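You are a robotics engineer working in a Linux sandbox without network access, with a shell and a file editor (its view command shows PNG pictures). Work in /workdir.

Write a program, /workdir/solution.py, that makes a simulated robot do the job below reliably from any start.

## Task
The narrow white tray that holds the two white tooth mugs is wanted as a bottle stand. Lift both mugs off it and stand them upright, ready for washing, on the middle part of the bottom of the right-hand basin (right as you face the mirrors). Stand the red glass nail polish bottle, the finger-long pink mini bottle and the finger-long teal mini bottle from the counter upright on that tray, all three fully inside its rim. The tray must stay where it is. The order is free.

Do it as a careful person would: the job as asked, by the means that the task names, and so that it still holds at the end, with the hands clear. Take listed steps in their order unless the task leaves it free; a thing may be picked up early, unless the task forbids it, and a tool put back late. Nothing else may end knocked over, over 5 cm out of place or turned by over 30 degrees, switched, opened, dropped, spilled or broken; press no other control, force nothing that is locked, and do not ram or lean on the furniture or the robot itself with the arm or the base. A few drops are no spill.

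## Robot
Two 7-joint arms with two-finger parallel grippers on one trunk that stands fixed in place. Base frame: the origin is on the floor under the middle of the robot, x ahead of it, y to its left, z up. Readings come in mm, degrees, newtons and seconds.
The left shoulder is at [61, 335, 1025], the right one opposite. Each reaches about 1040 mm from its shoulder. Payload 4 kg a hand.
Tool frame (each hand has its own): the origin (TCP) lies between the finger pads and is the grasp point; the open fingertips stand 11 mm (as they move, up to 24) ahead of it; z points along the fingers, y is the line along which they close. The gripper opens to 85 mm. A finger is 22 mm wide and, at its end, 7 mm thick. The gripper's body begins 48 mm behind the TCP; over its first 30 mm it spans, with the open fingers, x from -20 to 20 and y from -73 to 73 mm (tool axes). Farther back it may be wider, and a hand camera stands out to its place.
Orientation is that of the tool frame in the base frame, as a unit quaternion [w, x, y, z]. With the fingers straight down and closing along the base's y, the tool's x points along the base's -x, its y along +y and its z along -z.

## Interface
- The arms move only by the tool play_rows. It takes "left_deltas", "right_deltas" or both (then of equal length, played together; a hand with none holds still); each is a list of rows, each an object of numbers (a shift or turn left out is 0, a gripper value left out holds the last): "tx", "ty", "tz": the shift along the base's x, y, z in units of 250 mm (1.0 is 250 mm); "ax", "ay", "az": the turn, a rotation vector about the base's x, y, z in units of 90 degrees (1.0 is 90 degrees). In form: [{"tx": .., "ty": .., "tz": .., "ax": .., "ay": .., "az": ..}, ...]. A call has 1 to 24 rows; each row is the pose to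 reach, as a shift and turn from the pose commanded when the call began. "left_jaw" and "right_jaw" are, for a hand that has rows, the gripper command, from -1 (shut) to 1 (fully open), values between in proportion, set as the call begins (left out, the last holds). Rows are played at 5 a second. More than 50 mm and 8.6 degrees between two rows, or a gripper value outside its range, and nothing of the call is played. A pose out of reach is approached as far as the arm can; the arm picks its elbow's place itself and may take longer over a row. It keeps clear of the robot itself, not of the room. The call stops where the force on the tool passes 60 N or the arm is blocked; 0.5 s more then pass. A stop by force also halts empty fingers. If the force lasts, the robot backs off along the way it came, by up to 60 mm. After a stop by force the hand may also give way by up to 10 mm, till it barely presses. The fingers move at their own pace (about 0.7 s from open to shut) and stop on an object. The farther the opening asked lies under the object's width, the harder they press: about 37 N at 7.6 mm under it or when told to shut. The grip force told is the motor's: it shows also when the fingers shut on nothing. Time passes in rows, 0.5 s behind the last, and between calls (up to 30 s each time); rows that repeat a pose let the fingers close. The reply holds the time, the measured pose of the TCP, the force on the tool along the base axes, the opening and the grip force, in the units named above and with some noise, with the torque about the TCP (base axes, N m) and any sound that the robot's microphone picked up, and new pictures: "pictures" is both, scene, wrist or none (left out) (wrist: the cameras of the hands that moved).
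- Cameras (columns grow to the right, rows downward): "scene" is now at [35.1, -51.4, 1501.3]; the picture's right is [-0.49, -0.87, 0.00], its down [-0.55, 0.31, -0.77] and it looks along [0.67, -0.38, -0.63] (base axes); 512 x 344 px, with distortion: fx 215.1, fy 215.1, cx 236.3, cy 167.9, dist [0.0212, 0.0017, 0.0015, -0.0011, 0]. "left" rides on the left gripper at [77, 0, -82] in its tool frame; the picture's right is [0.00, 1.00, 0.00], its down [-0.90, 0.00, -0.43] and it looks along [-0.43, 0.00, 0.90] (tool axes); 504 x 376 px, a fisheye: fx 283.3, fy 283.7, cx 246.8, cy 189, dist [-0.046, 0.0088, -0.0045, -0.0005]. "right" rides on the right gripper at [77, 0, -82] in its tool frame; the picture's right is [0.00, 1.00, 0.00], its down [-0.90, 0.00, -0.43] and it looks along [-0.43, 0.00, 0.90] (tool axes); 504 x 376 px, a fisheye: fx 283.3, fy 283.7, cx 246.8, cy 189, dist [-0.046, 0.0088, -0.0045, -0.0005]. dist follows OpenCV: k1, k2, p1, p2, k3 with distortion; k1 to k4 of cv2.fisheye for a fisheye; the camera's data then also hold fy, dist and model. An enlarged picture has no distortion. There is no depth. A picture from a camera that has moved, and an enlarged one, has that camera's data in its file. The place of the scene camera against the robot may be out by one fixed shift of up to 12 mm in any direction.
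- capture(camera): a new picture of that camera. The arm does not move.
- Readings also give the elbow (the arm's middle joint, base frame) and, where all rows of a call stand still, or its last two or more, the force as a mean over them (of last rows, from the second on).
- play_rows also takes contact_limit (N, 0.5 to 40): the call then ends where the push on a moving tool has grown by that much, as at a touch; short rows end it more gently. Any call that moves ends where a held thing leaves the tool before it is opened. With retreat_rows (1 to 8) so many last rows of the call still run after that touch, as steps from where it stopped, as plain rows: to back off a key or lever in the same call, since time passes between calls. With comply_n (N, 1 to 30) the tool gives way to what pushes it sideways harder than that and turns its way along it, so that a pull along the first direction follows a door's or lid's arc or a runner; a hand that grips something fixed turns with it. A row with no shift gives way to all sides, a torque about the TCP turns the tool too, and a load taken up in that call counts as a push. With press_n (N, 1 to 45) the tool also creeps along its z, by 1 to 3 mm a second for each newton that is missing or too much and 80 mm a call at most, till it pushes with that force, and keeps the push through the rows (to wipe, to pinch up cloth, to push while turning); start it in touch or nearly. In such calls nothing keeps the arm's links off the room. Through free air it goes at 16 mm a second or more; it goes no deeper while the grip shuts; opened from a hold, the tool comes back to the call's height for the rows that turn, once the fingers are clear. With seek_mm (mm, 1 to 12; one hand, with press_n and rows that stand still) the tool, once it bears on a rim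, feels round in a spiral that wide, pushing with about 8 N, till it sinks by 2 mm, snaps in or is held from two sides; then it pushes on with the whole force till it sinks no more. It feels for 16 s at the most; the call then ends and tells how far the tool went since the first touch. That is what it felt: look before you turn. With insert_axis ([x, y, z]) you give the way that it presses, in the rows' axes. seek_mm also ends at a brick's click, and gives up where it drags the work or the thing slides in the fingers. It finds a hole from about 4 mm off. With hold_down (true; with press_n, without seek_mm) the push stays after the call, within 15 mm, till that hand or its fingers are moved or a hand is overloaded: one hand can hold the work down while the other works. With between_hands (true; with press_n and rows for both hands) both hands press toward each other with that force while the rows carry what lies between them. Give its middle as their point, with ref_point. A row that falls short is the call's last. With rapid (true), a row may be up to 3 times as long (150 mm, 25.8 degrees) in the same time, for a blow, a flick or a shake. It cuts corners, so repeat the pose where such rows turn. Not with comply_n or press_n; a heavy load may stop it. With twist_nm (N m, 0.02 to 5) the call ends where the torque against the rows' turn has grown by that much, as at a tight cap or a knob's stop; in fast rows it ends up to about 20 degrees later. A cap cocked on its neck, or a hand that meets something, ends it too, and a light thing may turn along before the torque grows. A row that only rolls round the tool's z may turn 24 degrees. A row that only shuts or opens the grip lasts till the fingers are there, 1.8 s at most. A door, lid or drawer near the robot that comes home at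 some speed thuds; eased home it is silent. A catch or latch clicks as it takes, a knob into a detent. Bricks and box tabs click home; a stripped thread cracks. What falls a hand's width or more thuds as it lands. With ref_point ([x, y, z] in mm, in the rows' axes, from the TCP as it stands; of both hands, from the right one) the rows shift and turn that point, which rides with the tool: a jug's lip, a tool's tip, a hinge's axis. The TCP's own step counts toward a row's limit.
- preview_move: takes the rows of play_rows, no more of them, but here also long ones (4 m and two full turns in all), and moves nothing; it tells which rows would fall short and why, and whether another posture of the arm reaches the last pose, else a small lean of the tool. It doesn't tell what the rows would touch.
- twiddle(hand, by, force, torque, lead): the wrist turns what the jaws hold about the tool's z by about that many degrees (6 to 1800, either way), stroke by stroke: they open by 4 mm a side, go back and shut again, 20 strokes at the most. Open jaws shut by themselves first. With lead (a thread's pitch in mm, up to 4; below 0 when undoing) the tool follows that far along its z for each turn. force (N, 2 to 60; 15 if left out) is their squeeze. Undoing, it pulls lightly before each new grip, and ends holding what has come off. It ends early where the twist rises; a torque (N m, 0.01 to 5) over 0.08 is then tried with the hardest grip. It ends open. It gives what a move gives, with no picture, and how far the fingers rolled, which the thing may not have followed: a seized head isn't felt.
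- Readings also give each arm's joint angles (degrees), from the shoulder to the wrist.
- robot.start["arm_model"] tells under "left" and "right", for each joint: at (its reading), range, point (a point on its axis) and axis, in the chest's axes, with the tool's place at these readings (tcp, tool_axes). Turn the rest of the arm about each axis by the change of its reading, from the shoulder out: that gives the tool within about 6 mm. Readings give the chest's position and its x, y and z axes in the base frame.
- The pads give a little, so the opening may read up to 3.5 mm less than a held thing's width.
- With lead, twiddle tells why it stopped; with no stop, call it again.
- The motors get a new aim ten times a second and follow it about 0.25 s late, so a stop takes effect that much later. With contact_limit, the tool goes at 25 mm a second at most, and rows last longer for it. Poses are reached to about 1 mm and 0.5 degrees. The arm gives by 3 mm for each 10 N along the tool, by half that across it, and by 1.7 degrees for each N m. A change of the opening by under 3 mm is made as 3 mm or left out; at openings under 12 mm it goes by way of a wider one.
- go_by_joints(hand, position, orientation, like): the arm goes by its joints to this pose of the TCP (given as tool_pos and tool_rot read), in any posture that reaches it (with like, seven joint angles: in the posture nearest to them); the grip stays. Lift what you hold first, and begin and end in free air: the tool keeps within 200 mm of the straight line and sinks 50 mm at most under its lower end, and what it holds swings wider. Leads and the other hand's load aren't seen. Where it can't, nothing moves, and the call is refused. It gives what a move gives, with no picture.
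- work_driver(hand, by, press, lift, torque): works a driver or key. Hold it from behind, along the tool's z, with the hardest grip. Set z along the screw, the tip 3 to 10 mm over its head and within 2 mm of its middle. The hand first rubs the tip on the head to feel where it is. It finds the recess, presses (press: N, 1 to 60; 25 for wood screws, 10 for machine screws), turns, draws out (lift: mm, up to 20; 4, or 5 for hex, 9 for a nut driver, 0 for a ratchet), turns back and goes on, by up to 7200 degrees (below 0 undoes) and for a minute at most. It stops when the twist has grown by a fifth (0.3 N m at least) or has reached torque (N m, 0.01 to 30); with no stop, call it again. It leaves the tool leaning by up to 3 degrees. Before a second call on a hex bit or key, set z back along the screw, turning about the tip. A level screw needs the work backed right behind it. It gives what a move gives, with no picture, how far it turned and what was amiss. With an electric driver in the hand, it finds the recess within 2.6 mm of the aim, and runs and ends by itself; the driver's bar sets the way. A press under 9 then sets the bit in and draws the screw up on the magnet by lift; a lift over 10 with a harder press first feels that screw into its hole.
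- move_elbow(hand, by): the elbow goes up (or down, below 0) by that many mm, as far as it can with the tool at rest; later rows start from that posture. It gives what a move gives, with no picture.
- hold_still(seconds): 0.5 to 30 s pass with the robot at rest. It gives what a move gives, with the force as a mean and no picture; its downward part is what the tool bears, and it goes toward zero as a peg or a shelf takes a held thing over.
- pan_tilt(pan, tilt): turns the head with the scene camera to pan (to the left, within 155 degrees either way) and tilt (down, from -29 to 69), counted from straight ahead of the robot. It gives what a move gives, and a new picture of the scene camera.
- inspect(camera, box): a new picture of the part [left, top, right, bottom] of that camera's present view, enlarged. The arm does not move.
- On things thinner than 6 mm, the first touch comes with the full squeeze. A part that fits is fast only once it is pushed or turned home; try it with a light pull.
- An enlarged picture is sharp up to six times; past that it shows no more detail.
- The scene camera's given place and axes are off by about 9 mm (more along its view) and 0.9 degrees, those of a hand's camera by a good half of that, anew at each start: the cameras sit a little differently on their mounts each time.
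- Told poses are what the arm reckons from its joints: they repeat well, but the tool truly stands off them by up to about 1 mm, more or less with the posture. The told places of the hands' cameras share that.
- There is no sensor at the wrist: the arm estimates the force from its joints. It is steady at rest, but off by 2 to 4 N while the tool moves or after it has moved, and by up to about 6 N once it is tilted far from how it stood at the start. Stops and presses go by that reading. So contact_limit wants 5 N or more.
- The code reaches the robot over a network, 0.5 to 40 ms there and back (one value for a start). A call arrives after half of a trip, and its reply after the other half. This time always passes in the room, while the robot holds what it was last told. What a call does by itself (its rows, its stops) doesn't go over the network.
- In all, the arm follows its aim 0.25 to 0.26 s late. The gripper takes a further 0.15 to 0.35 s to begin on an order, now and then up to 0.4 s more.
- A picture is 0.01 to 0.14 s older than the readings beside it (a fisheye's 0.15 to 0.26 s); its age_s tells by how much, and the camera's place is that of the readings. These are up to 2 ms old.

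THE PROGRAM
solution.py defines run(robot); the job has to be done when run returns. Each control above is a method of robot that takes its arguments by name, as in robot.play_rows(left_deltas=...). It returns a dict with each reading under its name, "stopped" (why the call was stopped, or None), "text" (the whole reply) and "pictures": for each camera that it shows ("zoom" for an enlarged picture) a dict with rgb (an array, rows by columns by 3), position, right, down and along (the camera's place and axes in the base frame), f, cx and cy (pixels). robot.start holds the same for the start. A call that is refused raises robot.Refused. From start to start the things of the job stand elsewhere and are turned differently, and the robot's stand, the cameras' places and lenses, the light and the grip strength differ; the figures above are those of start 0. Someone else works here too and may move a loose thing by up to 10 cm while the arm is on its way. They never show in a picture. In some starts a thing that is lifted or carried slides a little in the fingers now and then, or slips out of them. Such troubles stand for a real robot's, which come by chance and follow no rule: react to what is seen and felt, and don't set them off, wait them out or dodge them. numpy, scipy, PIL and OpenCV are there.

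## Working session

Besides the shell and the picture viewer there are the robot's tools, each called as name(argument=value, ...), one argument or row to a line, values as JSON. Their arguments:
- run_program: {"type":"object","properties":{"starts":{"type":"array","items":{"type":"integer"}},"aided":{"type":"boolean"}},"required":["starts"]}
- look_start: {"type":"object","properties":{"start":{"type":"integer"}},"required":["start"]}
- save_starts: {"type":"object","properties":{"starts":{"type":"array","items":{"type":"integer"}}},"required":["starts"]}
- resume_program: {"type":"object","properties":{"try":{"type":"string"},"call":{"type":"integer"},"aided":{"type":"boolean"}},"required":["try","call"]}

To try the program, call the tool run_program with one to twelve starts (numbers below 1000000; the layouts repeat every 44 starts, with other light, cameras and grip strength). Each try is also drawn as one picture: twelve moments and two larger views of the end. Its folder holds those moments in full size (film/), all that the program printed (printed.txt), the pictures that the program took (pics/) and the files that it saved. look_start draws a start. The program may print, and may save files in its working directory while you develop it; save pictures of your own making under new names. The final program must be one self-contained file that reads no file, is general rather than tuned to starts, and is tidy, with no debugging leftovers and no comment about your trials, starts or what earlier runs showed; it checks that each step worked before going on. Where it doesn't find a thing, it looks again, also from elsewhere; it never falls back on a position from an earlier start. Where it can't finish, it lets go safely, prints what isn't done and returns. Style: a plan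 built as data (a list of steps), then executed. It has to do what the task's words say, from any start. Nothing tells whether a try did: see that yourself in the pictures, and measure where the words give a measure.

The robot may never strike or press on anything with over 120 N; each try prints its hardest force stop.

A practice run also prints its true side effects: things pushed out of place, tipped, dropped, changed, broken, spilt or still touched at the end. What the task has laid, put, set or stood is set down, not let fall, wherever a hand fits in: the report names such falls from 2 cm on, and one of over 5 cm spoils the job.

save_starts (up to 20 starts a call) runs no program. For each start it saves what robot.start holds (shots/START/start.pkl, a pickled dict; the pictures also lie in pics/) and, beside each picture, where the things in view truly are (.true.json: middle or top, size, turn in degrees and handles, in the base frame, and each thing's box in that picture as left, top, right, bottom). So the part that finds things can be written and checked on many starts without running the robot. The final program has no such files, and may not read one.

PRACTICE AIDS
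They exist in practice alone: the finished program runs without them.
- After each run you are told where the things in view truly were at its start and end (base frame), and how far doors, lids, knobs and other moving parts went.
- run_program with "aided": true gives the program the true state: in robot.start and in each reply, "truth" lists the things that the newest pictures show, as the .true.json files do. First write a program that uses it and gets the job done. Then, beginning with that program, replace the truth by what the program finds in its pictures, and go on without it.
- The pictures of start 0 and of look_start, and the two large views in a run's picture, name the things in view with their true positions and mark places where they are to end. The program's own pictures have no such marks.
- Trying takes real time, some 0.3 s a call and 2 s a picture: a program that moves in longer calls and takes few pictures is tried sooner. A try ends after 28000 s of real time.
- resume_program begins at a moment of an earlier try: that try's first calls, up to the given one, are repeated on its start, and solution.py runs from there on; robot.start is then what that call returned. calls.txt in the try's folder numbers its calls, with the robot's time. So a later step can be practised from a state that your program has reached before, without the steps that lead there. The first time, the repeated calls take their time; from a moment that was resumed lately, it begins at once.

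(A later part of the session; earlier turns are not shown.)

```bash
cd /workdir && cat src/f_joints.py src/g_visit.py
```

```text
# ---------------------------------------------------------------- postures and routes

UPPER_ARM, FOREARM, WRIST_TO_TOOL = 420.8, 314.4, 309.4
JOINT_LOW = np.array([-175, -126, -175, 2, -175, -117, -175])
JOINT_HIGH = np.array([175, 126, 175, 145, 175, 117, 175])
JOINT_SIGNS = {"left": np.array([-1, 1, 1, 1, 1, 1, 1]), "right": np.array([1, 1, -1, 1, -1, 1, -1])}
JOINT_WEIGHTS = np.array([1, 1, 1, 1, 0.6, 0.6, 0.4]) / 70
TOOL_FLIP = np.diag([-1.0, -1.0, 1.0])
ELBOW_SWINGS = np.arange(-20.0, 81.0, 10.0)                # outward from straight up, about the line to the wrist


def azimuth(vectors):
    return np.degrees(np.arctan2(vectors[..., 1], vectors[..., 0]))


def polar(vectors):
    return np.degrees(np.arccos(np.clip(vectors[..., 2], -1, 1)))


class Linkage:
    """One arm's geometry, with shoulder and wrist taken as ball joints."""

    def __init__(self, side, chest):
        self.side, self.outward, self.chest = side, 1 if side == "left" else -1, chest
        self.mount = chest @ flat_pose(60, 330 * self.outward)

    def postures(self, places, turns, swings=ELBOW_SWINGS):
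        """Joint angles and their strain for each tool pose, bend of the wrist and swing of the elbow."""
        turns = self.mount.turn.T @ turns
        wrist = (places - self.mount.place) @ self.mount.turn - WRIST_TO_TOOL * turns[..., 2]
        span, axis = np.linalg.norm(wrist, axis=-1, keepdims=True), unit(wrist)
        along = np.minimum((UPPER_ARM ** 2 - FOREARM ** 2 + span ** 2) / (2 * span), UPPER_ARM - 0.01)
        up = unit(UP - axis[:, 2:] * axis) * np.sqrt(UPPER_ARM ** 2 - along ** 2)
        swing = np.radians(swings)[:, None]
        elbow = (along * axis)[:, None] + np.cos(swing) * up[:, None] + np.sin(swing) * self.outward * np.cross(up, axis)[:, None]
        q1, q2 = azimuth(elbow), polar(elbow / UPPER_ARM)
        upper = about_z(q1) @ about_y(q2)
        forearm = np.einsum("...ji,...j->...i", upper, unit(wrist[:, None] - elbow))
        q3, q4 = azimuth(forearm), polar(forearm)
        rest = np.swapaxes(upper @ about_z(q3) @ about_y(q4), -1, -2) @ (turns @ TOOL_FLIP)[:, None]
        sets = [(q1, q2, q3, q4, azimuth(bend * rest[..., 2]), bend * polar(rest[..., 2]),
                 azimuth(bend * rest[..., 2, :] * [-1, 1, 1])) for bend in (1, -1)]
        angles = np.stack([np.stack(each, -1) for each in sets], 1) * JOINT_SIGNS[self.side]
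        margin = np.minimum(angles - JOINT_LOW, JOINT_HIGH - angles)
        strain = (3 * np.square(ramp(margin, 22, 0)).sum(-1) + 3 * np.square(ramp(angles[..., 3], 35, 10))
                  + 2 * np.square(ramp(np.abs(angles[..., [1, 5]]), 20, 0)).sum(-1)
                  + np.square((swings - 30) / 70))
        trunk = self.trunk_gap(self.mount.apply(elbow), self.mount.apply(wrist)[:, None])[:, None]
        return angles, np.where((margin.min(-1) > 4) & (angles[..., 3] > 17) & (trunk > 0), strain, np.inf)

    def frames(self, angles):
        """Elbow, wrist, tool place and tool turn for each set of joint angles."""
        q = np.moveaxis(angles * JOINT_SIGNS[self.side], -1, 0)
        turn = self.mount.turn @ about_z(q[0]) @ about_y(q[1])
        elbow = self.mount.place + UPPER_ARM * turn[..., 2]
        turn = turn @ about_z(q[2]) @ about_y(q[3])
        wrist = elbow + FOREARM * turn[..., 2]
        turn = turn @ about_z(q[4]) @ about_y(q[5]) @ about_z(q[6]) @ TOOL_FLIP
        return elbow, wrist, wrist + WRIST_TO_TOOL * turn[..., 2], turn

    def trunk_gap(self, *points):
        ends = self.chest.apply([[0, 0, -400], [30, 0, 480]])
        return functools.reduce(np.minimum, [to_rod(some, *ends, 160) for some in points])

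    def links(self, angles):
        """The arm as rods."""
        joints = [self.mount.place, *(part[0] for part in self.frames(np.array([angles]))[:3])]
        return list(zip(joints, joints[1:], (55, 55, 85)))


@dataclass
class Stop:
    """A tool pose with a posture that reaches it."""
    pose: Pose
    angles: np.ndarray
    strain: float = 0.0


def over_the_edge(places):
    """How near a carried thing is to being over the floor, from 0 to 2."""
    return 2 * ramp(places[..., 0], -30, -120)


def joint_distance(some, others):
    return np.linalg.norm((some - others) * np.float32(JOINT_WEIGHTS), axis=-1)


def stops_at(linkage, poses, swings=ELBOW_SWINGS, most_strain=6.0):
    places, turns = np.array([pose.place for pose in poses]), np.array([pose.turn for pose in poses])
    angles, strain = linkage.postures(places, turns, swings)
    return [Stop(poses[at[0]], angles[at], strain[at]) for at in zip(*np.nonzero(strain < most_strain))]


class Router:
    """Finds a chain of moves by the joints through free air."""

    def __init__(self, linkage, scene, balls, other_links, load=None):
        self.linkage, self.scene, self.balls, self.other_links, self.load = linkage, scene, balls, other_links, load

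    def gaps(self, elbows, wrists, places, turns):
        points = carried(self.balls, places, turns)
        arm = np.float32(np.swapaxes(np.linspace(elbows, wrists, 6), 0, 1))
        points, radii = np.concatenate([points, arm], 1), np.r_[self.balls[:, 3], [55] * 6]
        others = np.min([to_rod(points, *link) for link in self.other_links] + [towel_field()(points)], 0)
        return np.minimum(self.scene.gaps(points, radii).min(0), (others - radii).min(-1))

    def efforts(self, starts, ends):
        """The joints' way, and a surcharge for straightening a loaded wrist and bending it the other way."""
        return joint_distance(starts, ends) + 4 * (self.load is not None) * (starts[..., 5] * ends[..., 5] < 0)

    def leg_costs(self, start, ends):
        """What the legs from one set of joint angles to many cost; infinite where the tool would swing too wide."""
        elbows, wrists, places, turns = self.linkage.frames(np.linspace(start, ends, 7))
        offsets, along = places - places[0], unit(places[-1] - places[0])
        ahead = np.clip((offsets * along).sum(-1), 0, np.linalg.norm(offsets[-1], axis=-1))
        stray = np.linalg.norm(offsets - ahead[..., None] * along, axis=-1).max(0)
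        sink = places[[0, -1], :, 2].min(0) - places[..., 2].min(0)
        fine = (stray < 150) & (sink < 30) & (self.linkage.trunk_gap(elbows, wrists, places).min(0) > -20)
        costs = self.efforts(start, ends) + stray / 100
        if self.load is not None:
            lean = polar(turns @ self.load.turn[:, 2])
            lean = lean.max(0) - lean[[0, -1]].max(0)
            fine &= stray < 100
            costs += lean / 20 + over_the_edge(places).mean(0)
            costs += 2 * ramp(places[..., 2], 1040, 1240).mean(0)
        return np.where(fine, costs, np.inf)

    def is_free(self, start, end):
        """Whether a leg keeps well clear of everything; near its ends it need only be as clear as they are."""
        parts = np.linspace(0, 1, int(np.clip(np.abs(end.angles - start.angles).max() / 3, 6, 45)))[:, None]
        elbows, wrists, places, turns = self.linkage.frames(start.angles + parts * (end.angles - start.angles))
        places = places + (1 - parts) * (start.pose.place - places[0])
        gaps = self.gaps(elbows, wrists, places, turns)
        gone = np.r_[0, np.cumsum(np.linalg.norm(np.diff(places, axis=0), axis=1))]
        return (gaps >= np.minimum(28, np.minimum(gaps[0] + 0.1 * gone, gaps[-1] + 0.1 * (gone[-1] - gone)) - 1)).all()

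    def hubs(self, start, goal):
        """Stops in open air: near the ends of the route, between them and along the front of the basin."""
        first, last = start.pose, goal.pose
        poses = [pose.shifted(by) for pose in (first, last) for by in ([0, 0, 90], [-90, 0, 30], [-90, 0, 120])]
        for part, u, z in itertools.product((0.25, 0.5, 0.75), (-20, 50), (1030, 1090)):
            between = first.toward(last, part)
            poses.append(Pose(np.array([u, between.place[1], z]), between.turn))
        turns = [about_z(spin) @ pose.turn for pose in (first, last) for spin in (-90, -45, 0, 45, 90)]
        if self.load is None:
            turns += [tool_turn(heading, 0) for heading in (0, 90, 180, 270)]
        places = grid([-150, -20], [-450, -300, -150, 0, 150], [1050, 1150])
        poses += [Pose(place, turn) for place in places for turn in turns]
        stops = stops_at(self.linkage, poses, np.array([-20.0, 0.0, 30.0, 60.0]))
        return self.in_the_open(stops + (self.wrist_turns(start.angles, goal.angles) if self.load is None else []))

    def wrist_turns(self, start, goal):
        """Stops scattered round the joints' direct way, by which an empty hand can change its wrist's posture."""
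        angles = np.linspace(start, goal, 500) + np.random.default_rng(0).normal(0, [15, 15, 15, 20, 20, 20, 10], (500, 7))
        places, turns = self.linkage.frames(angles)[2:]
        fine = (((angles > JOINT_LOW + 10) & (angles < JOINT_HIGH - 10)).all(1) & (np.abs(angles[:, [1, 5]]) > 12).all(1)
                & (places[:, 0] > -450) & (places[:, 2] > 1000) & (places[:, 2] < 1400))
        return [Stop(Pose(places[i], turns[i]), angles[i], 4.0) for i in np.flatnonzero(fine)]

    def in_the_open(self, stops):
        if not stops:
            return []
        gaps = self.gaps(*self.linkage.frames(np.array([stop.angles for stop in stops])))
        return [stop for stop, gap in zip(stops, gaps) if gap > 32]

    def route(self, start, goals):
        """The stops on the cheapest way to any of the goals, or None."""
        nodes = [start] + goals + self.hubs(start, goals[0])
        angles, ends = np.array([node.angles for node in nodes]), slice(1, 1 + len(goals))
        entry = np.array([node.strain * (1.0 if i <= len(goals) else 0.2) for i, node in enumerate(nodes)]) + 0.7
        ahead = 1.6 * (self.efforts(angles[:, None], angles[ends]) + entry[ends]).min(1)
        ahead[ends] = 0
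        queue, before = [(0.0, 0.0, 0, 0)], {}
        for _ in range(4000):
            if not queue or len(before) > 250:
                break
            _, cost, node, parent = heapq.heappop(queue)
            if node in before or (node and not self.is_free(nodes[parent], nodes[node])):
                continue
            before[node] = parent
            if 1 <= node <= len(goals):
                chain = [node]
                while before[chain[0]]:
                    chain.insert(0, before[chain[0]])
                return [nodes[i] for i in chain]
            costs = cost + self.leg_costs(angles[node], angles) + entry
            for i in np.flatnonzero(np.isfinite(costs)):
                heapq.heappush(queue, (costs[i] + ahead[i], costs[i], i, node))
        return None


# ---------------------------------------------------------------- how to take and leave a thing

FULL_OPENING = 85.0
HEADINGS = np.arange(-180.0, 180.0, 10.0)
GRIP_TILTS = (0, 15, -15, 30, -30, 38, -38, 46, -46, 54, -54, 62)
OUT = np.array([-1.0, 0.0, 0.0])
LIFT = 22.0


def upright(pose):
    return pose.turn[2, 2] > 0.97


@dataclass
class Grip:
    """A way to hold a thing: its pose in the tool frame, and the opening when shut on it."""
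    held: Pose
    width: float
    play: float
    surcharge: float = 0.0

    def opening(self, taking):
        """How wide the fingers stand when they come or go."""
        return self.width + self.play * (1.0 if taking else 0.7)


def loaded_balls(shape, grip):
    """The hand with its load; the load counts as a little slimmer, since it may start out close to something."""
    return np.r_[hand_balls(grip.width), thing_balls(shape, grip.held) - np.float32([0, 0, 0, 3])]


def pinch_risk(grip, places, turns):
    """What it costs that the shutting pads may catch the towel, at each tool pose."""
    sides = np.outer([-0.5, 0.5], [grip.width, grip.opening(taking=True)]).ravel()
    swept = np.float32(grid([-11, 0, 11], sides, finger_tip(grip.width) - np.array([0, 12, 24, 36])))
    return 30 * ramp(towel_field()(carried(swept, places, turns)).min(-1), 20, 4)


def rim_grip(tilt, side):
    """One finger inside a mug and one outside, with the pads along its slightly slanting wall."""
    depth, lean = 24.0, np.radians(tilt)
    span = 11 * (np.cos(lean) + 1 / np.cos(lean)) + depth * abs(np.tan(lean))
    inner = np.sqrt(MUG.bore ** 2 - span ** 2 / 4)
    width, turn = MUG.radius - inner, from_vector([-2.5 * side, 0, 0]) @ tool_turn(0, tilt)
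    tip = np.array([np.sign(tilt) * (span / 2 - 11 * np.cos(lean)), side * (inner + width / 2 - 0.8), MUG.height - depth])
    return Grip(Pose(tip - finger_tip(width) * turn[:, 2], turn).inverse(), width, 17.0, 4.0)


def low_grip(tilt):
    """The fingertips low on a mug's sides."""
    turn = tool_turn(0, tilt)
    return Grip(Pose(30 * UP - 12 * turn[:, 2], turn).inverse(), MUG.grip_width - 1, MUG.play, 2.0)


def cap_grip(shape, tilt):
    """The fingertips on a bottle's cap, reaching only a little past its axis."""
    width, turn, lean, past = 2 * shape.solids[1][2], tool_turn(0, tilt), np.radians(abs(tilt)), 8.0
    tip = np.array([np.sign(tilt) * (past - 11 * np.cos(lean)), 0,
                    shape.height - 14 + past * np.tan(lean) - 11 * np.sin(lean)])
    return Grip(Pose(tip - finger_tip(width) * turn[:, 2], turn).inverse(), width, 11.0, 9.0)


def grips_for(shape, pose):
    """The grips to choose from; a thin thing that lies is held by the fingertips."""
    if not upright(pose):
        height, width = shape.solids[0][1] * 0.62, min(2 * shape.radius, MUG.grip_width)
        return [Grip(Pose(UP * height + np.sign(tilt) * OUT * depth, tool_turn(0, tilt)).inverse(), width, 22.0, depth / 6)
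                for tilt in (46, -46, 54, -54, 62, -62) for depth in (0, 8, 12, 15)]
    grips = [Grip(Pose(UP * shape.grip_height, tool_turn(0, tilt)).inverse(), shape.grip_width, shape.play)
             for tilt in GRIP_TILTS]
    if shape is MUG:
        grips += [low_grip(tilt) for tilt in (38, -38, 46, -46, 54, 62)]
        return grips + [rim_grip(tilt, side) for tilt in (18, -18, 27, -27, 36, -36) for side in (-1, 1)]
    return grips + [cap_grip(shape, tilt) for tilt in (8, -8, 20, -20, 32, -32, 44, -44)]


def empty_ways(tool):
    """Paths (shifts from the grasp) by which open fingers may leave a thing."""
    back = -tool.turn[:, 2]
    firsts = [65 * unit(back + lean) for lean in (0, 2 * back * [1, 1, 0], 1.2 * UP)]
    return [np.array([first, first + then]) for first in firsts for then in (first, 90 * OUT + 20 * UP, 80 * UP)]


def loaded_ways(tool):
    """Paths by which a held thing may leave its place; all begin straight up."""
    back = -tool.turn[:, 2]
    slants = [unit(back + 2 * back * [1, 1, 0]), back, unit(OUT + back * [1, 1, 0]) + 0.3 * UP]
    slants += [about_z(aside) @ OUT + 0.4 * UP for aside in (-12, 12)]
    ways = [(LIFT * UP, 125 * slant) for slant in slants]
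    ways += [(60 * UP, 70 * UP), (60 * UP, 90 * back), (95 * UP, 90 * OUT + 10 * UP)]
    return [np.array([first, first + then]) for first, then in ways]


def along_ways(ways, start):
    return np.array([np.r_[np.linspace(start, first, 4), np.linspace(first, last, 8)[1:]] for first, last in ways])


@dataclass
class Visit:
    """The tool's pose at a thing's place, with the paths and postures for coming and going."""
    cost: float
    side: str
    grip: Grip
    tool: Pose
    empty_way: np.ndarray
    loaded_way: np.ndarray
    entries: list
    exit: Stop


class Site:
    """All the ways in which a hand may take a thing from one pose, or leave it there.

    Its tables run over hand, grip, heading and the wrist's bend. Their costs start out as hopeful guesses and
    are worked out one by one, as far as needed.
    """

    def __init__(self, linkages, scene, name, pose, grips, taking):
        self.linkages, self.scene, self.shape = linkages, scene.moved(name), SHAPES[name]
        self.pose, self.grips, self.taking, self.visits = pose, grips, taking, {}
        spins, tools = pose.turn @ about_z(HEADINGS), [grip.held.inverse() for grip in grips]
        self.places = np.array([pose.place + spins @ tool.place for tool in tools])
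        self.turns = np.array([spins @ tool.turn for tool in tools])
        risk = np.array([self.scene.risk(hand_balls(grip.width, grip.opening(taking)), places, turns)
                         + grip.surcharge / 2 + (pinch_risk(grip, places, turns) if taking else 0)
                         for grip, places, turns in zip(grips, self.places, self.turns)])
        risk += np.square(polar(-self.turns[..., 2]) / 70)
        for tool in scene.failures:
            if np.linalg.norm(tool.place - pose.place) < 100:
                risk += 8 * ramp((self.turns * tool.turn).sum((2, 3)), 2.7, 2.95)
        wrists = self.places - WRIST_TO_TOOL * self.turns[..., 2]
        spans = np.array([np.linalg.norm(wrists - linkage.mount.place, axis=-1) for linkage in linkages])
        self.bounds = np.where(spans < UPPER_ARM + FOREARM - 4, risk, np.inf)
        self.known = np.zeros(self.bounds.shape + (2,), bool)

    def tables(self):
        costs, postures = np.full(self.known.shape, np.inf, np.float32), np.zeros(self.known.shape + (7,), np.float32)
        for hand, linkage in enumerate(self.linkages):
            some = self.bounds[hand] < 60
            if some.any():
                angles, strain = linkage.postures(self.places[some], self.turns[some], ELBOW_SWINGS[1::2])
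                costs[hand, some] = self.bounds[hand, some][:, None] + strain.min(2)
                postures[hand, some] = np.take_along_axis(angles, strain.argmin(2)[..., None, None], 2)[:, :, 0]
        return costs, postures

    def hopes(self):
        """The table of costs; the more have been worked out, the less is hoped of the rest."""
        tried = len(self.visits)
        return self.tables[0] + np.float32(np.where(self.known, 0, 0.8 + 0.12 * tried if tried < 150 else np.inf))

    def way_costs(self, tool, shifts, balls):
        places = tool.place + shifts
        risk = self.scene.risk(balls, places, tool.turn)
        room = self.scene.gaps(carried(balls, places[:, -1], tool.turn), balls[:, 3]).min(0)
        return np.where(room > 12, 0.5 * risk.mean(1) + 0.3 * risk.max(1) + 2 * risk[:, -1], np.inf)

    def way_postures(self, linkage, tool, shifts, bend):
        """For each way and posture, the joint angles at its end and the strain along it."""
        places = tool.place + np.concatenate([0 * shifts[:, :1], shifts[:, [3, 7, 10]]], 1)
        angles, strain = linkage.postures(places.reshape(-1, 3), np.broadcast_to(tool.turn, (4 * len(places), 3, 3)))
        angles, strain = angles[:, bend].reshape(len(places), 4, -1, 7), strain[:, bend].reshape(len(places), 4, -1)
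        return angles[:, -1], strain.max(1) + np.square(np.abs(np.diff(angles, axis=1)).max((1, 3)) / 35)

    def work_out(self, hand, index, heading, bend):
        tool, grip = Pose(self.places[index, heading], self.turns[index, heading]), self.grips[index]
        ways = empty_ways(tool), loaded_ways(tool)
        shifts = along_ways(ways[0], -16 * tool.turn[:, 2]), along_ways(ways[1], LIFT * UP)
        balls = hand_balls(grip.opening(self.taking)), loaded_balls(self.shape, grip)
        costs = [self.way_costs(tool, *each) for each in zip(shifts, balls)]
        points = carried(balls[0], tool.place + shifts[0], tool.turn)
        gaps = (to_thing(points, self.shape, self.pose) - balls[0][:, 3]).min(-1)
        costs[0] += np.where(gaps.min(1) > 2, ramp(gaps[:, -1], 35, 10), np.inf) + 0.02 * np.arange(len(gaps))
        costs[1] += over_the_edge(self.pose.place + shifts[1][:, -1])
        angles, strains = zip(*(self.way_postures(self.linkages[hand], tool, each, bend) for each in shifts))
        totals = [cost[:, None] + 0.5 * strain for cost, strain in zip(costs, strains)]
        total = totals[0].min(0) + totals[1].min(0)
        best = total.argmin()
        picks = [each[:, best].argmin() for each in totals]
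        strain = np.maximum(strains[0][picks[0]], strains[1][picks[1]])
        ends = [[Stop(tool.shifted(ways[i][pick][-1]), posture, load) for posture, load in zip(angles[i][pick], strain)]
                for i, pick in enumerate(picks)]
        coming, going = ends if self.taking else ends[::-1]
        cost = self.bounds[hand, index, heading] + total[best] if strain[best] < 12 else np.inf
        return Visit(cost, self.linkages[hand].side, grip, tool, ways[0][picks[0]], ways[1][picks[1]],
                     [stop for stop in coming if stop.strain < strain[best] + 2], going[best])

    def visit(self, choice):
        if choice not in self.visits:
            self.visits[choice] = self.work_out(*choice)
            self.tables[0][choice], self.known[choice] = self.visits[choice].cost, True
        return self.visits[choice]

    def options(self, extra=0.0):
        """Its visits, the cheapest first."""
        extra = np.zeros(self.known.shape) + extra
        while np.isfinite((totals := self.hopes() + extra).min()):
            choice = np.unravel_index(totals.argmin(), totals.shape)
            if self.known[choice]:
                extra[choice] = np.inf
                yield self.visits[choice]
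            self.visit(choice)

    def options_from(self, angles):
        """The same for one arm with one grip that comes from these joint angles."""
        postures, axis = self.tables[1], self.grips[0].held.turn[:, 2]
        halfway = self.linkages[0].frames((postures + angles) / 2)[3] @ axis
        return self.options(joint_distance(postures, angles) + np.maximum(polar(halfway) - 15, 0) / 8
                            + 12 * (postures[..., 5] * angles[5] < 0))

    def least_bound(self):
        return self.bounds.min()

    def least_cost(self):
        return next((visit.cost for visit in self.options()), np.inf)


def carrying_costs(source, target):
    """For each pair of visits, the joints' way from one to the other and how far the thing leans halfway."""
    starts, ends = np.broadcast_arrays(source.tables[1][:, :, :, None], target.tables[1][:, :, None])
    costs = np.full(starts.shape[:-1], np.inf, np.float32)
    axes, lean = np.array([grip.held.turn[:, 2] for grip in source.grips]), polar(source.pose.turn[:, 2])
    for hand, linkage in enumerate(source.linkages):
        some = np.isfinite(source.tables[0][hand, :, :, None] + target.tables[0][hand, :, None])
        start, end = starts[hand][some], ends[hand][some]
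        halfway = np.einsum("nij,nj->ni", linkage.frames((start + end) / 2)[3], axes[some.nonzero()[0]])
        costs[hand][some] = joint_distance(start, end) + np.maximum(polar(halfway) - lean - 15, 0) / 8
    return costs


def transfers(source, target, limit=np.inf):
    """Costs under limit and pairs of visits with one hand, one grip and one bend of the wrist; the cheapest first."""
    if source.least_bound() + target.least_bound() >= limit:
        return
    way = carrying_costs(source, target)
    while (totals := source.hopes()[:, :, :, None] + target.hopes()[:, :, None] + way).min() < limit:
        choice = hand, index, first, last, bend = np.unravel_index(totals.argmin(), totals.shape)
        take, leave = (hand, index, first, bend), (hand, index, last, bend)
        if source.known[take] and target.known[leave]:
            way[choice] = np.inf
            yield float(totals[choice]), source.visit(take), target.visit(leave)
        if np.isfinite(target.visit(leave).cost):
            source.visit(take)
```

```bash
cd /workdir && cat src/h_plan.py src/i_hand.py
```

```text
# ---------------------------------------------------------------- the plan

GOAL_HALF_U, GOAL_HALF_V = 75.0, 150.0                     # the flat middle part of the basin's bottom
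MUG_SPOTS = [flat_pose(u, v, z=BOTTOM_Z) for u, v in ((30, -108), (-26, -45), (15, 105), (-20, -108), (-26, 45))]
RELAY_SPOTS = [flat_pose(u, v, z=BOTTOM_Z) for u, v in ((-10, 65), (15, 115), (-15, 20), (-10, -65))]
SLOT_PATTERNS = [tuple(zip((-1, 0, 1), across))
                 for across in ((0, 0, 0), (-1, 0, 1), (1, 0, -1), (1, -1, 1), (-1, 1, -1))]
RIM_CLEARANCE = 11.0
RELAY_SURCHARGE = 8.0


@dataclass
class Step:
    """One thing to do. A spot on the tray is given in the tray's frame, any other in the basin's."""
    action: str
    name: str = None
    spot: Pose = None
    on_tray: bool = False

    def target(self, scene):
        return scene.tray @ self.spot if self.on_tray else self.spot


def tray_margin(tray, point):
    """How far a point lies inside the tray's rim."""
    straight = np.array([TRAY_HALF_LENGTH, TRAY_HALF_WIDTH]) - TRAY_CORNER
    beyond = np.abs(tray.inverse().apply(point)[..., :2]) - straight
    return TRAY_CORNER - TRAY_WALL - np.linalg.norm(np.maximum(beyond, 0), axis=-1) - np.minimum(beyond.max(-1), 0)


def slot_pose(shape, slot):
    """Where a bottle stands in the tray's frame; slots count from -1 to 1 along and across it."""
    reach = np.array([TRAY_HALF_LENGTH, TRAY_HALF_WIDTH]) - TRAY_WALL - RIM_CLEARANCE - shape.radius
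    return flat_pose(*reach * slot)


def in_place(scene, name):
    pose, radius = scene.things.get(name), SHAPES[name].radius
    if pose is None or not upright(pose):
        return False
    if name in MUGS:
        return bool((np.abs(pose.place[:2]) + 0.7 * radius < [GOAL_HALF_U, GOAL_HALF_V]).all())
    return scene.tray is not None and tray_margin(scene.tray, pose.place) > radius


def is_free(scene, name, spot, gap=6.0):
    balls = thing_balls(SHAPES[name], spot)
    return all((to_thing(balls[:, :3], SHAPES[other], pose) - balls[:, 3]).min() > gap
               for other, pose in scene.moved(name).things.items())


def ways_to_bring(linkages, scene, name, spot, limit=np.inf):
    """The ways to bring a thing to a spot with one hand, as costs and pairs of visits; the cheapest first."""
    if is_free(scene, name, spot):
        pose = scene.things[name]
        grips = grips_for(SHAPES[name], pose)
        source, target = (Site(linkages, scene, name, at, grips, at is pose) for at in (pose, spot))
        yield from transfers(source, target, limit)


def bringing_cost(*arguments):
    return next((cost for cost, _, _ in ways_to_bring(*arguments)), np.inf)


def carry_steps(linkages, scene, name, goals):
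    """The cost and steps of the best way to any of the goals: directly, or by a stop in the basin for a new grip."""
    best = (np.inf, [])
    for rank, goal in enumerate(goals):
        if best[0] > 12 * rank:
            cost = bringing_cost(linkages, scene, name, goal.target(scene)) + 12 * rank
            best = min(best, (cost, [goal]), key=lambda option: option[0])
    for goal, stop in itertools.product(goals[:2], RELAY_SPOTS):
        if best[0] > RELAY_SURCHARGE + 8 and np.linalg.norm(stop.place - scene.things[name].place) > 30:
            cost = RELAY_SURCHARGE + bringing_cost(linkages, scene, name, stop, best[0] - RELAY_SURCHARGE)
            if cost < best[0]:
                cost += bringing_cost(linkages, scene.moved(name, stop), name, goal.target(scene), best[0] - cost)
                best = min(best, (cost, [Step("leave", name, stop), goal]), key=lambda option: option[0])
    return best[0], [step for leave in best[1] for step in (replace(leave, action="take"), leave)]


def standing_cost(shape, spot):
    """What speaks against a place on the tray: the towel's hem, and too little ledge under it."""
    balls = thing_balls(shape, spot)
    cloth = (towel_field()(balls[:, :3]) - balls[:, 3]).min()
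    support = min(spot.place[0] - LEDGE_FRONT_U, BASIN_HALF_V - abs(spot.place[1]))
    return 14 * ramp(cloth, 12, -6) + 4 * ramp(support, 25, 5)


def tray_goals(linkages, scene, names):
    """A slot on the tray for each of these bottles, in the order in which to fill them."""
    others = functools.reduce(Scene.moved, names, scene)
    sites = {}

    def cost(option, measure):
        filled, total = others, 0.0
        for count, (name, slot) in enumerate(option):
            shape, spot = SHAPES[name], scene.tray @ slot_pose(SHAPES[name], slot)
            key = (shape.height, slot, frozenset((SHAPES[other].height, at) for other, at in option[:count]))
            if key not in sites:
                site = Site(linkages, filled, name, spot, grips_for(shape, spot), False)
                sites[key] = (site, standing_cost(shape, spot) if is_free(filled, name, spot) else np.inf)
            total += sites[key][1] + measure(sites[key][0])
            filled = filled.moved(name, spot)
        return total

    options = [tuple(zip(order, slots)) for order in itertools.permutations(names)
               for pattern in SLOT_PATTERNS for slots in itertools.permutations(pattern, len(names))]
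    best = (np.inf, ())
    for bound, option in sorted((cost(option, Site.least_bound), option) for option in options):
        if bound + 1.5 * len(names) >= best[0]:
            break
        best = min(best, (cost(option, Site.least_cost), option))
    return [Step("leave", name, slot_pose(SHAPES[name], slot), True) for name, slot in best[1]]


def make_plan(linkages, scene):
    """The steps that are still to do, as far as they can be done from here."""
    steps = []
    while mugs := [name for name in MUGS if name in scene.things and not in_place(scene, name)]:
        options = [carry_steps(linkages, scene, name, [Step("leave", name, spot) for spot in MUG_SPOTS
                                                       if is_free(scene, name, spot)]) for name in mugs]
        more = min(options, key=lambda option: option[0])[1]
        if not more:
            return steps
        steps += more
        scene = scene.moved(more[-1].name, more[-1].spot)
    bottles = [name for name in BOTTLES if name in scene.things and not in_place(scene, name)]
    if bottles and scene.tray is not None:
        for goal in tray_goals(linkages, scene, bottles):
            if more := carry_steps(linkages, scene, goal.name, [goal])[1]:
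                steps += [Step("look_at_tray")] + more
                scene = scene.moved(goal.name, goal.target(scene))
    return steps


# ---------------------------------------------------------------- the hands

class Trouble(Exception):
    """A step has not worked out."""


class NoWay(Trouble):
    """A move could not be made, and nothing has moved."""


class Rig:
    """The robot, its newest readings, and the basin's frame as seen from its base."""

    def __init__(self, robot):
        self.robot, self.readings, self.room = robot, dict(robot.start), flat_pose(0, 0)

    def call(self, control, **arguments):
        try:
            reply = getattr(self.robot, control)(**arguments)
        except self.robot.Refused as refusal:
            raise NoWay(f"{control} was refused: {refusal}") from None
        self.readings.update(reply)
        return reply


class Imprint:
    """The long, clear edges that a thing showed the hand's camera when it was gripped, as points on it (tool frame)."""

    def __init__(self, view, shape, held, down):
        self.held, self.ways = held, np.array([unit(down * [1, 0, 1]), unit(np.cross(down, [0, 1, 0]))])
        _, chains, sizes, _ = cv2.connectedComponentsWithStats(np.uint8(np.linalg.norm(view.thin_edges, axis=2) > 0.6))
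        rows, columns = np.nonzero((chains > 0) & (sizes[chains, cv2.CC_STAT_AREA] >= 25))
        rays = np.c_[(np.c_[columns, rows] - view.centre) / view.focal, np.ones(len(rows))] @ view.pose.turn.T
        depths = np.arange(36.0, 200.0, 2.0)
        gaps = to_thing(view.pose.place + rays[:, None] * depths[:, None], shape, held)
        least = gaps.min(1)
        depth = depths[(gaps < np.maximum(least, 0)[:, None] + 0.5).argmax(1)]
        fingers = cv2.erode(view.free, np.ones((13, 13)))[rows, columns]
        on_it = np.flatnonzero(np.where(fingers > 1000, least < 2.5, (least < 0.3) & (depth < fingers - 10)))
        on_it = on_it[::1 + len(on_it) // 400]
        across = np.arctan2(*view.thin_edges[rows, columns][on_it].T[::-1]) / 2
        self.points = view.pose.place + rays[on_it] * depth[on_it, None]
        self.tangents = np.c_[-np.sin(across), np.cos(across), 0 * across] @ view.pose.turn.T

    def scores(self, view, slides, blur):
        """How well the picture fits each slide of (down, across, swivel) between the pads."""
        turns = np.swapaxes(about_y(slides[:, 2]), 1, 2)
        return view.match(self.points @ turns + (slides[:, :2] @ self.ways)[:, None], self.tangents @ turns, 1.0, blur)

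    def follow(self, view):
        """The thing's pose in a later picture, or None if that doesn't show it well enough."""
        if len(self.points) < 30:
            return None

        def score(slides, blur):
            return self.scores(view, slides, blur) - 0.02 * np.sqrt(1 + np.square(slides / [4, 1, 2.5]).sum(1))

        guesses = grid(np.arange(-3, 28, 1.5), np.arange(-6, 6.1, 1.5), np.arange(-18, 19, 2))
        fits = [polish_guess(score, start, [1, 1, 1.5], (4.0, 2.5, 2.0), 80)
                for start in peaks(guesses, in_chunks(score, guesses, 4.0), [4, 4, 6], 4)]
        slide, quality = max(fits, key=lambda fit: fit[1])
        if quality < 0.2:
            return None
        if quality < score(np.zeros((1, 3)), 2.0)[0] + 0.05:
            return self.held
        return Pose(slide[:2] @ self.ways, about_y(slide[2])) @ self.held


@dataclass
class Load:
    """What a hand holds, and where it came from."""
    name: str
    grip: Grip
    origin: Pose
    imprint: Imprint = None

    @property
    def shape(self):
        return SHAPES[self.name]


class Hand:
    """One arm with its gripper and camera. All poses are in the basin's frame."""

    def __init__(self, rig, side):
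        self.rig, self.side, self.load, self.parked = rig, side, None, False
        self.way_out = []                                  # poses that lead back into free air
        self.wide_picture = rig.readings["pictures"][side]
        told = self.base_pose.inverse() @ View.told_pose(self.wide_picture)
        self.camera = told @ camera_error(View(self.wide_picture, told), self.width)

    def reading(self, name):
        return np.array(self.rig.readings[f"{self.side}_{name}"], float)

    @property
    def base_pose(self):
        return Pose(self.reading("tool_pos"), Rotation.from_quat(np.roll(self.reading("tool_rot"), -1)).as_matrix())

    @property
    def pose(self):
        return self.rig.room.inverse() @ self.base_pose

    @property
    def angles(self):
        return self.reading("joint angles")

    @property
    def width(self):
        return float(self.reading("gripper_width"))

    @property
    def linkage(self):
        place, axes = (np.array(self.rig.readings[f"chest {name}"], float) for name in ("position", "axes"))
        return Linkage(self.side, self.rig.room.inverse() @ Pose(place, axes.T))

    # ---- moving

    def move(self, control, **arguments):
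        """Make a call that moves, and see that the load is still there; returns why it was stopped, or None."""
        stopped = self.rig.call(control, **arguments)["stopped"]
        if stopped and self.load:
            self.rig.call("hold_still", seconds=1.0)
        if self.load and self.width < 0.3 * self.load.grip.width:
            name, self.load = self.load.name, None
            raise Trouble(f"the {name} has slipped out of the fingers")
        return stopped

    def settle(self):
        self.move("hold_still", seconds=0.5)

    def play(self, shifts_and_turns, **options):
        rows = [dict(zip(("tx", "ty", "tz", "ax", "ay", "az"), np.r_[shift / 250, turn / 90].tolist()))
                for shift, turn in shifts_and_turns]
        return self.move("play_rows", **{f"{self.side}_deltas": rows}, **options)

    def glide(self, pose, stride=25.0, **options):
        """Go straight to a pose; returns what kept the hand from getting there, or None."""
        start, (distance, angle) = self.pose, self.pose.gap(pose)
        count = int(np.ceil(max(distance / stride, angle / 6, 1)))
        path = [self.rig.room @ start.toward(pose, (i + 1) / count) for i in range(count)]
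        for first in range(0, count, 24):
            start = self.base_pose
            if stopped := self.play([(each.place - start.place, to_vector(each.turn @ start.turn.T))
                                     for each in path[first:first + 24]], **options):
                return stopped
        short = self.base_pose.place - path[-1].place
        if np.linalg.norm(short) < 2.5:
            return None
        self.play([(np.clip(short, -25, 25), 0 * short)])  # ease off, so that the next rows count from here
        return f"it was held back by {np.linalg.norm(short):.0f} mm"

    def go(self, pose, **options):
        """As glide, but it has to get there."""
        hindrance = self.glide(pose, **options)
        distance, angle = self.pose.gap(pose)
        if distance > 4 or angle > 3:
            raise Trouble(f"the {self.side} hand fell short: {hindrance}")

    def set_opening(self, width):
        jaw = float(np.clip(2 * width / FULL_OPENING - 1, -1, 1))
        self.play([(0 * UP, 0 * UP)] * 4, **{f"{self.side}_jaw": jaw})

    def back_out(self):
        while self.way_out:
            self.glide(self.way_out[0])
            self.way_out.pop(0)

    def swing(self, stop, splits=2):
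        """Go to a stop by the joints; if that is refused, in shorter legs and at last in a straight line."""
        target = self.rig.room @ stop.pose
        try:
            stopped = self.move("go_by_joints", hand=self.side, position=target.place.tolist(),
                                orientation=np.roll(Rotation.from_matrix(target.turn).as_quat(), 1).tolist(),
                                like=stop.angles.tolist())
        except NoWay:
            if not splits:
                return self.go(stop.pose)
            angles = (self.angles + stop.angles) / 2
            for part in (Stop(Pose(*self.linkage.frames(angles)[2:]), angles), stop):
                self.swing(part, splits - 1)
            return None
        if stopped:
            raise Trouble(f"the {self.side} arm was stopped on its way: {stopped}")
        return None

    def travel(self, goals, scene, other):
        """Go through free air to the handiest of these stops."""
        self.back_out()
        balls = loaded_balls(self.load.shape, self.load.grip) if self.load else hand_balls(self.width)
        router = Router(self.linkage, scene, balls, other.linkage.links(other.angles), self.load and self.load.grip.held)
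        route = router.route(Stop(self.pose, self.angles), goals) if goals else None
        if route is None:
            raise NoWay(f"there is no free way for the {self.side} arm")
        self.parked = False
        for stop in route:
            if np.abs(stop.angles - self.angles).max() < 12 and self.pose.gap(stop.pose)[0] < 60:
                self.go(stop.pose)
            else:
                self.swing(stop)

    # ---- looking

    def view(self, points=None, **options):
        """A picture, in the tool's frame, of all the camera sees or of the part that holds these points."""
        if points is None:
            picture = self.rig.call("capture", camera=self.side)["pictures"][self.side]
        else:
            wide = View(self.wide_picture, self.camera)
            pixels = wide.project(points)
            low, high = np.clip(pixels.min(0), 0, wide.size - 60), np.clip(pixels.max(0), 60, wide.size)
            reply = self.rig.call("inspect", camera=self.side, box=np.r_[low, high].round().tolist())
            picture = reply["pictures"]["zoom"]
        view = View(picture, self.camera, **options)
        for block in finger_blocks(self.width):
            view.hide(block)
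        return view

    def look(self, points=None):
        """The same in the basin's frame."""
        view = self.view(None if points is None else self.pose.inverse().apply(points))
        view.pose = self.pose @ view.pose
        return view

    def view_load(self):
        self.settle()
        held = self.load.imprint.held if self.load.imprint else self.load.grip.held
        return self.view(box_round(held, self.load.shape, 14), faintest=0.1)

    def take_up(self, name, grip):
        """Note what the fingers have shut on, and how it looks there."""
        self.load = Load(name, grip, self.pose @ grip.held)
        self.load.imprint = Imprint(self.view_load(), self.load.shape, grip.held, -self.pose.turn[2])

    def follow_load(self):
        """See how the load sits in the fingers by now; returns whether it has shifted much."""
        before = self.load.grip.held
        held = self.load.imprint.follow(self.view_load()) or before
        self.load.grip = replace(self.load.grip, held=held)
        distance, angle = before.gap(held)
        return distance > 7 or angle > 6
```

```bash
cd /workdir && cat src/j_watch.py; 
```

```text
# ---------------------------------------------------------------- looking for the things

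@dataclass(frozen=True)
class Area:
    """A part of the furniture on which things may be."""
    low: tuple
    high: tuple

    def places(self, step):
        return grid(*(np.arange(a, b, step) for a, b in zip(self.low, self.high)))

    def holds(self, point):
        return bool(((point[:2] > np.subtract(self.low, 15)) & (point[:2] < np.add(self.high, 15))).all())

    def tiles(self):
        cuts = [np.linspace(a, b, 1 + int(np.ceil((b - a) / 230))) for a, b in zip(self.low, self.high)]
        spans = itertools.product(*(zip(cut, cut[1:]) for cut in cuts))
        return [Area(*zip(*span)) for span in spans]

    def corners(self, scene):
        z = support(scene, np.mean([self.low, self.high], 0)[None])[0]
        return grid(*([a - 40, b + 40] for a, b in zip(self.low, self.high)), [z, z + 95])


LEDGE = Area((150, -280), (270, 300))
BOTTOM = Area((-75, -200), (110, 200))
COUNTER = Area((-90, -640), (272, -296))


def support(scene, places):
    """The height of the surface at each (u, v)."""
    u, v = places[:, 0], np.abs(places[:, 1])
    ledge = np.full(len(places), TRAY_FLOOR_Z)
    if scene.tray is not None:
        ledge[tray_margin(scene.tray, np.c_[places[:, :2], ledge]) < 0] = LEDGE_Z
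    hollow = np.interp(v, *zip(*HOLLOW_PROFILES[-1][1]))
    return np.where(places[:, 1] < -BASIN_HALF_V, COUNTER_Z, np.where(u > LEDGE_FRONT_U - 10, ledge, hollow))


def box_round(pose, shape, margin):
    reach = shape.radius + margin
    return pose.apply(grid([-reach, reach], [-reach, reach], [-margin / 2, shape.height + margin / 2]))


def towel_mask(view):
    """The patches of dark cloth that show where the towel hangs."""
    cloth = cv2.morphologyEx(np.uint8(colour_maps(view)["towel"] > 0.5), cv2.MORPH_OPEN, np.ones((7, 7)))
    patches = np.float32(cv2.connectedComponents(cloth)[1])
    hits = view.sample(patches, view.project(towel_sheet()), cv2.INTER_NEAREST)
    return cv2.erode(np.uint8(np.isin(patches, hits[hits > 0])), np.ones((5, 5))) > 0


def with_hidden(view, things, depth=None):
    """The same view, knowing what these things and the towel cover."""
    view = copy.copy(view)
    view.free = np.where(towel_mask(view), 0, view.free)
    for name, pose in things.items():
        hide_thing(view, SHAPES[name], pose, depth)
    return view


def without_fixtures(view):
    """The same view with the plug, the tap and the like blanked out, since their edges resemble a mug's."""
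    view, ball = copy.copy(view), unit(grid(*[[-1, 0, 1]] * 3))
    view.hide(circle(PLUG + 4 * UP, PLUG_RADIUS + 6, 24)[0], depth=0)
    for start, end, radius in FURNITURE_RODS + ((TAP + 15 * UP, TAP + 130 * UP, 25),):
        view.hide(np.r_[start + radius * ball, end + radius * ball], depth=0)
    return view


@dataclass
class Find:
    """How a thing fits a picture best."""
    pose: Pose
    edges: float
    colours: float
    shape: Shape
    in_sight: float = 1.0                                  # how much of it would show where it was expected

    @property
    def middle(self):
        return self.pose.apply(UP * self.shape.height / 2)

    @property
    def score(self):
        """Over 1 where the thing seems to be there."""
        if self.shape is MUG:
            return min(self.edges / (0.36 if upright(self.pose) else 0.42), self.colours / 0.3 + 0.5)
        return min((self.edges + 0.5 * self.colours) / 0.62, self.colours / 0.3)

    @property
    def beyond_doubt(self):
        return upright(self.pose) and self.score > 1.4

    @property
    def hidden(self):
        return self.in_sight < 0.4


def find_standing(view, scene, shape, places, step, trust=0.0):
    def placing(some):
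        return np.c_[some, support(scene, some)], np.tile(UP, (len(some), 1))

    return Find(*fit_thing(view, shape, placing, places, [0.7 * step] * 2, trust), shape)


def find_lying(view, scene, shape, places, step, trust=0.0):
    def placing(some):
        axes = about_z(some[:, 2])[..., 0]
        middles = np.c_[some[:, :2], support(scene, some) + shape.lying_height]
        return middles - axes * shape.height / 2, axes

    turns = np.arange(0, 360, 15)
    guesses = np.c_[np.repeat(places, len(turns), 0), np.tile(turns, len(places))]
    return Find(*fit_thing(view, shape, placing, guesses, [0.7 * step, 0.7 * step, 7], trust), shape)


def is_vacant(scene, shape, places):
    """For each (u, v), whether a thing there would not be inside the furniture or another thing."""
    middles = np.float32(np.c_[places, support(scene, places) + shape.radius + 8])
    vacant = furniture_field()(middles) > 0.75 * shape.radius
    for name, pose in scene.things.items():
        apart = np.linalg.norm(places - pose.apply(UP * SHAPES[name].height / 2)[:2], axis=1)
        vacant &= apart > 0.8 * (shape.radius + SHAPES[name].radius)
    return vacant


def find_in(view, scene, shape, area, lying):
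    """The best fits of a thing anywhere in an area, leaving out what the known things take up in the picture."""
    view = with_hidden(without_fixtures(view) if shape is MUG else view, scene.things, depth=0)
    for finder, step in [(find_standing, 4.0)] + [(find_lying, 7.0)] * lying:
        places = area.places(step)
        if len(places := places[is_vacant(scene, shape, places)]):
            yield finder(view, scene, shape, places, step)


def share_past_towel(eye, shape, pose):
    """How much of a thing can be seen past where the towel usually hangs."""
    rays = np.float32(np.linspace(eye, thing_balls(shape, pose)[:, :3], 40))
    return float((towel_field()(rays).min(0) > 8).mean())


def blended(known, found, ray):
    """A newly found pose weighed against a known one; along a level line of sight a picture tells little."""
    axes = about_z(azimuth(ray))[:, :2]
    errors = (0.5 + 0.003 * np.linalg.norm(ray)) / np.array([max(-unit(ray)[2], 0.15), 1])
    off, spread = (found.place - known.place) @ axes, np.hypot(errors, 2.7)
    if not upright(known) or np.linalg.norm(off / spread) > 3.5:
        return found
    return found.shifted(-axes @ (off * np.square(errors / spread)))


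def find_near(view, scene, name, reach=24.0):
    """A thing close to where it is believed to be."""
    shape, pose, others, eye = SHAPES[name], scene.things[name], scene.moved(name), view.pose.place
    view = with_hidden(view, others.things)
    places = pose.apply(UP * shape.height / 2)[:2] + Area((-reach, -reach), (reach, reach)).places(2.5)
    find = (find_standing if upright(pose) else find_lying)(view, others, shape, places, 2.5, trust=0.6)
    share_seen = float(Facing(view, shape, pose.place[None], pose.turn[None, :, 2]).share_seen()[0])
    return replace(find, pose=blended(pose, find.pose, pose.apply(UP * shape.grip_height) - eye),
                   in_sight=min(share_seen, share_past_towel(eye, shape, pose)))


def find_tray(view, scene, guesses):
    return fit_tray(with_hidden(view, scene.things), guesses)


def search_tray(views, scene):
    """The tray anywhere on the ledge, but under the things there if there are several; None if it doesn't show."""
    on_ledge = [pose.place for pose in scene.things.values() if LEDGE.holds(pose.place) and upright(pose)]
    yaws, fits = np.arange(-90, 90, 6), [(None, 0.25)]
    for tile, view in views:
        places = tile.places(4.0)
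        if len(on_ledge) > 1:
            places = places[np.linalg.norm(places - np.mean(on_ledge, 0)[:2], axis=1) < 30]
        if len(places):
            fits.append(find_tray(view, scene, np.c_[np.repeat(places, len(yaws), 0), np.tile(yaws, len(places))]))
    return max(fits, key=lambda fit: fit[1])[0]
```

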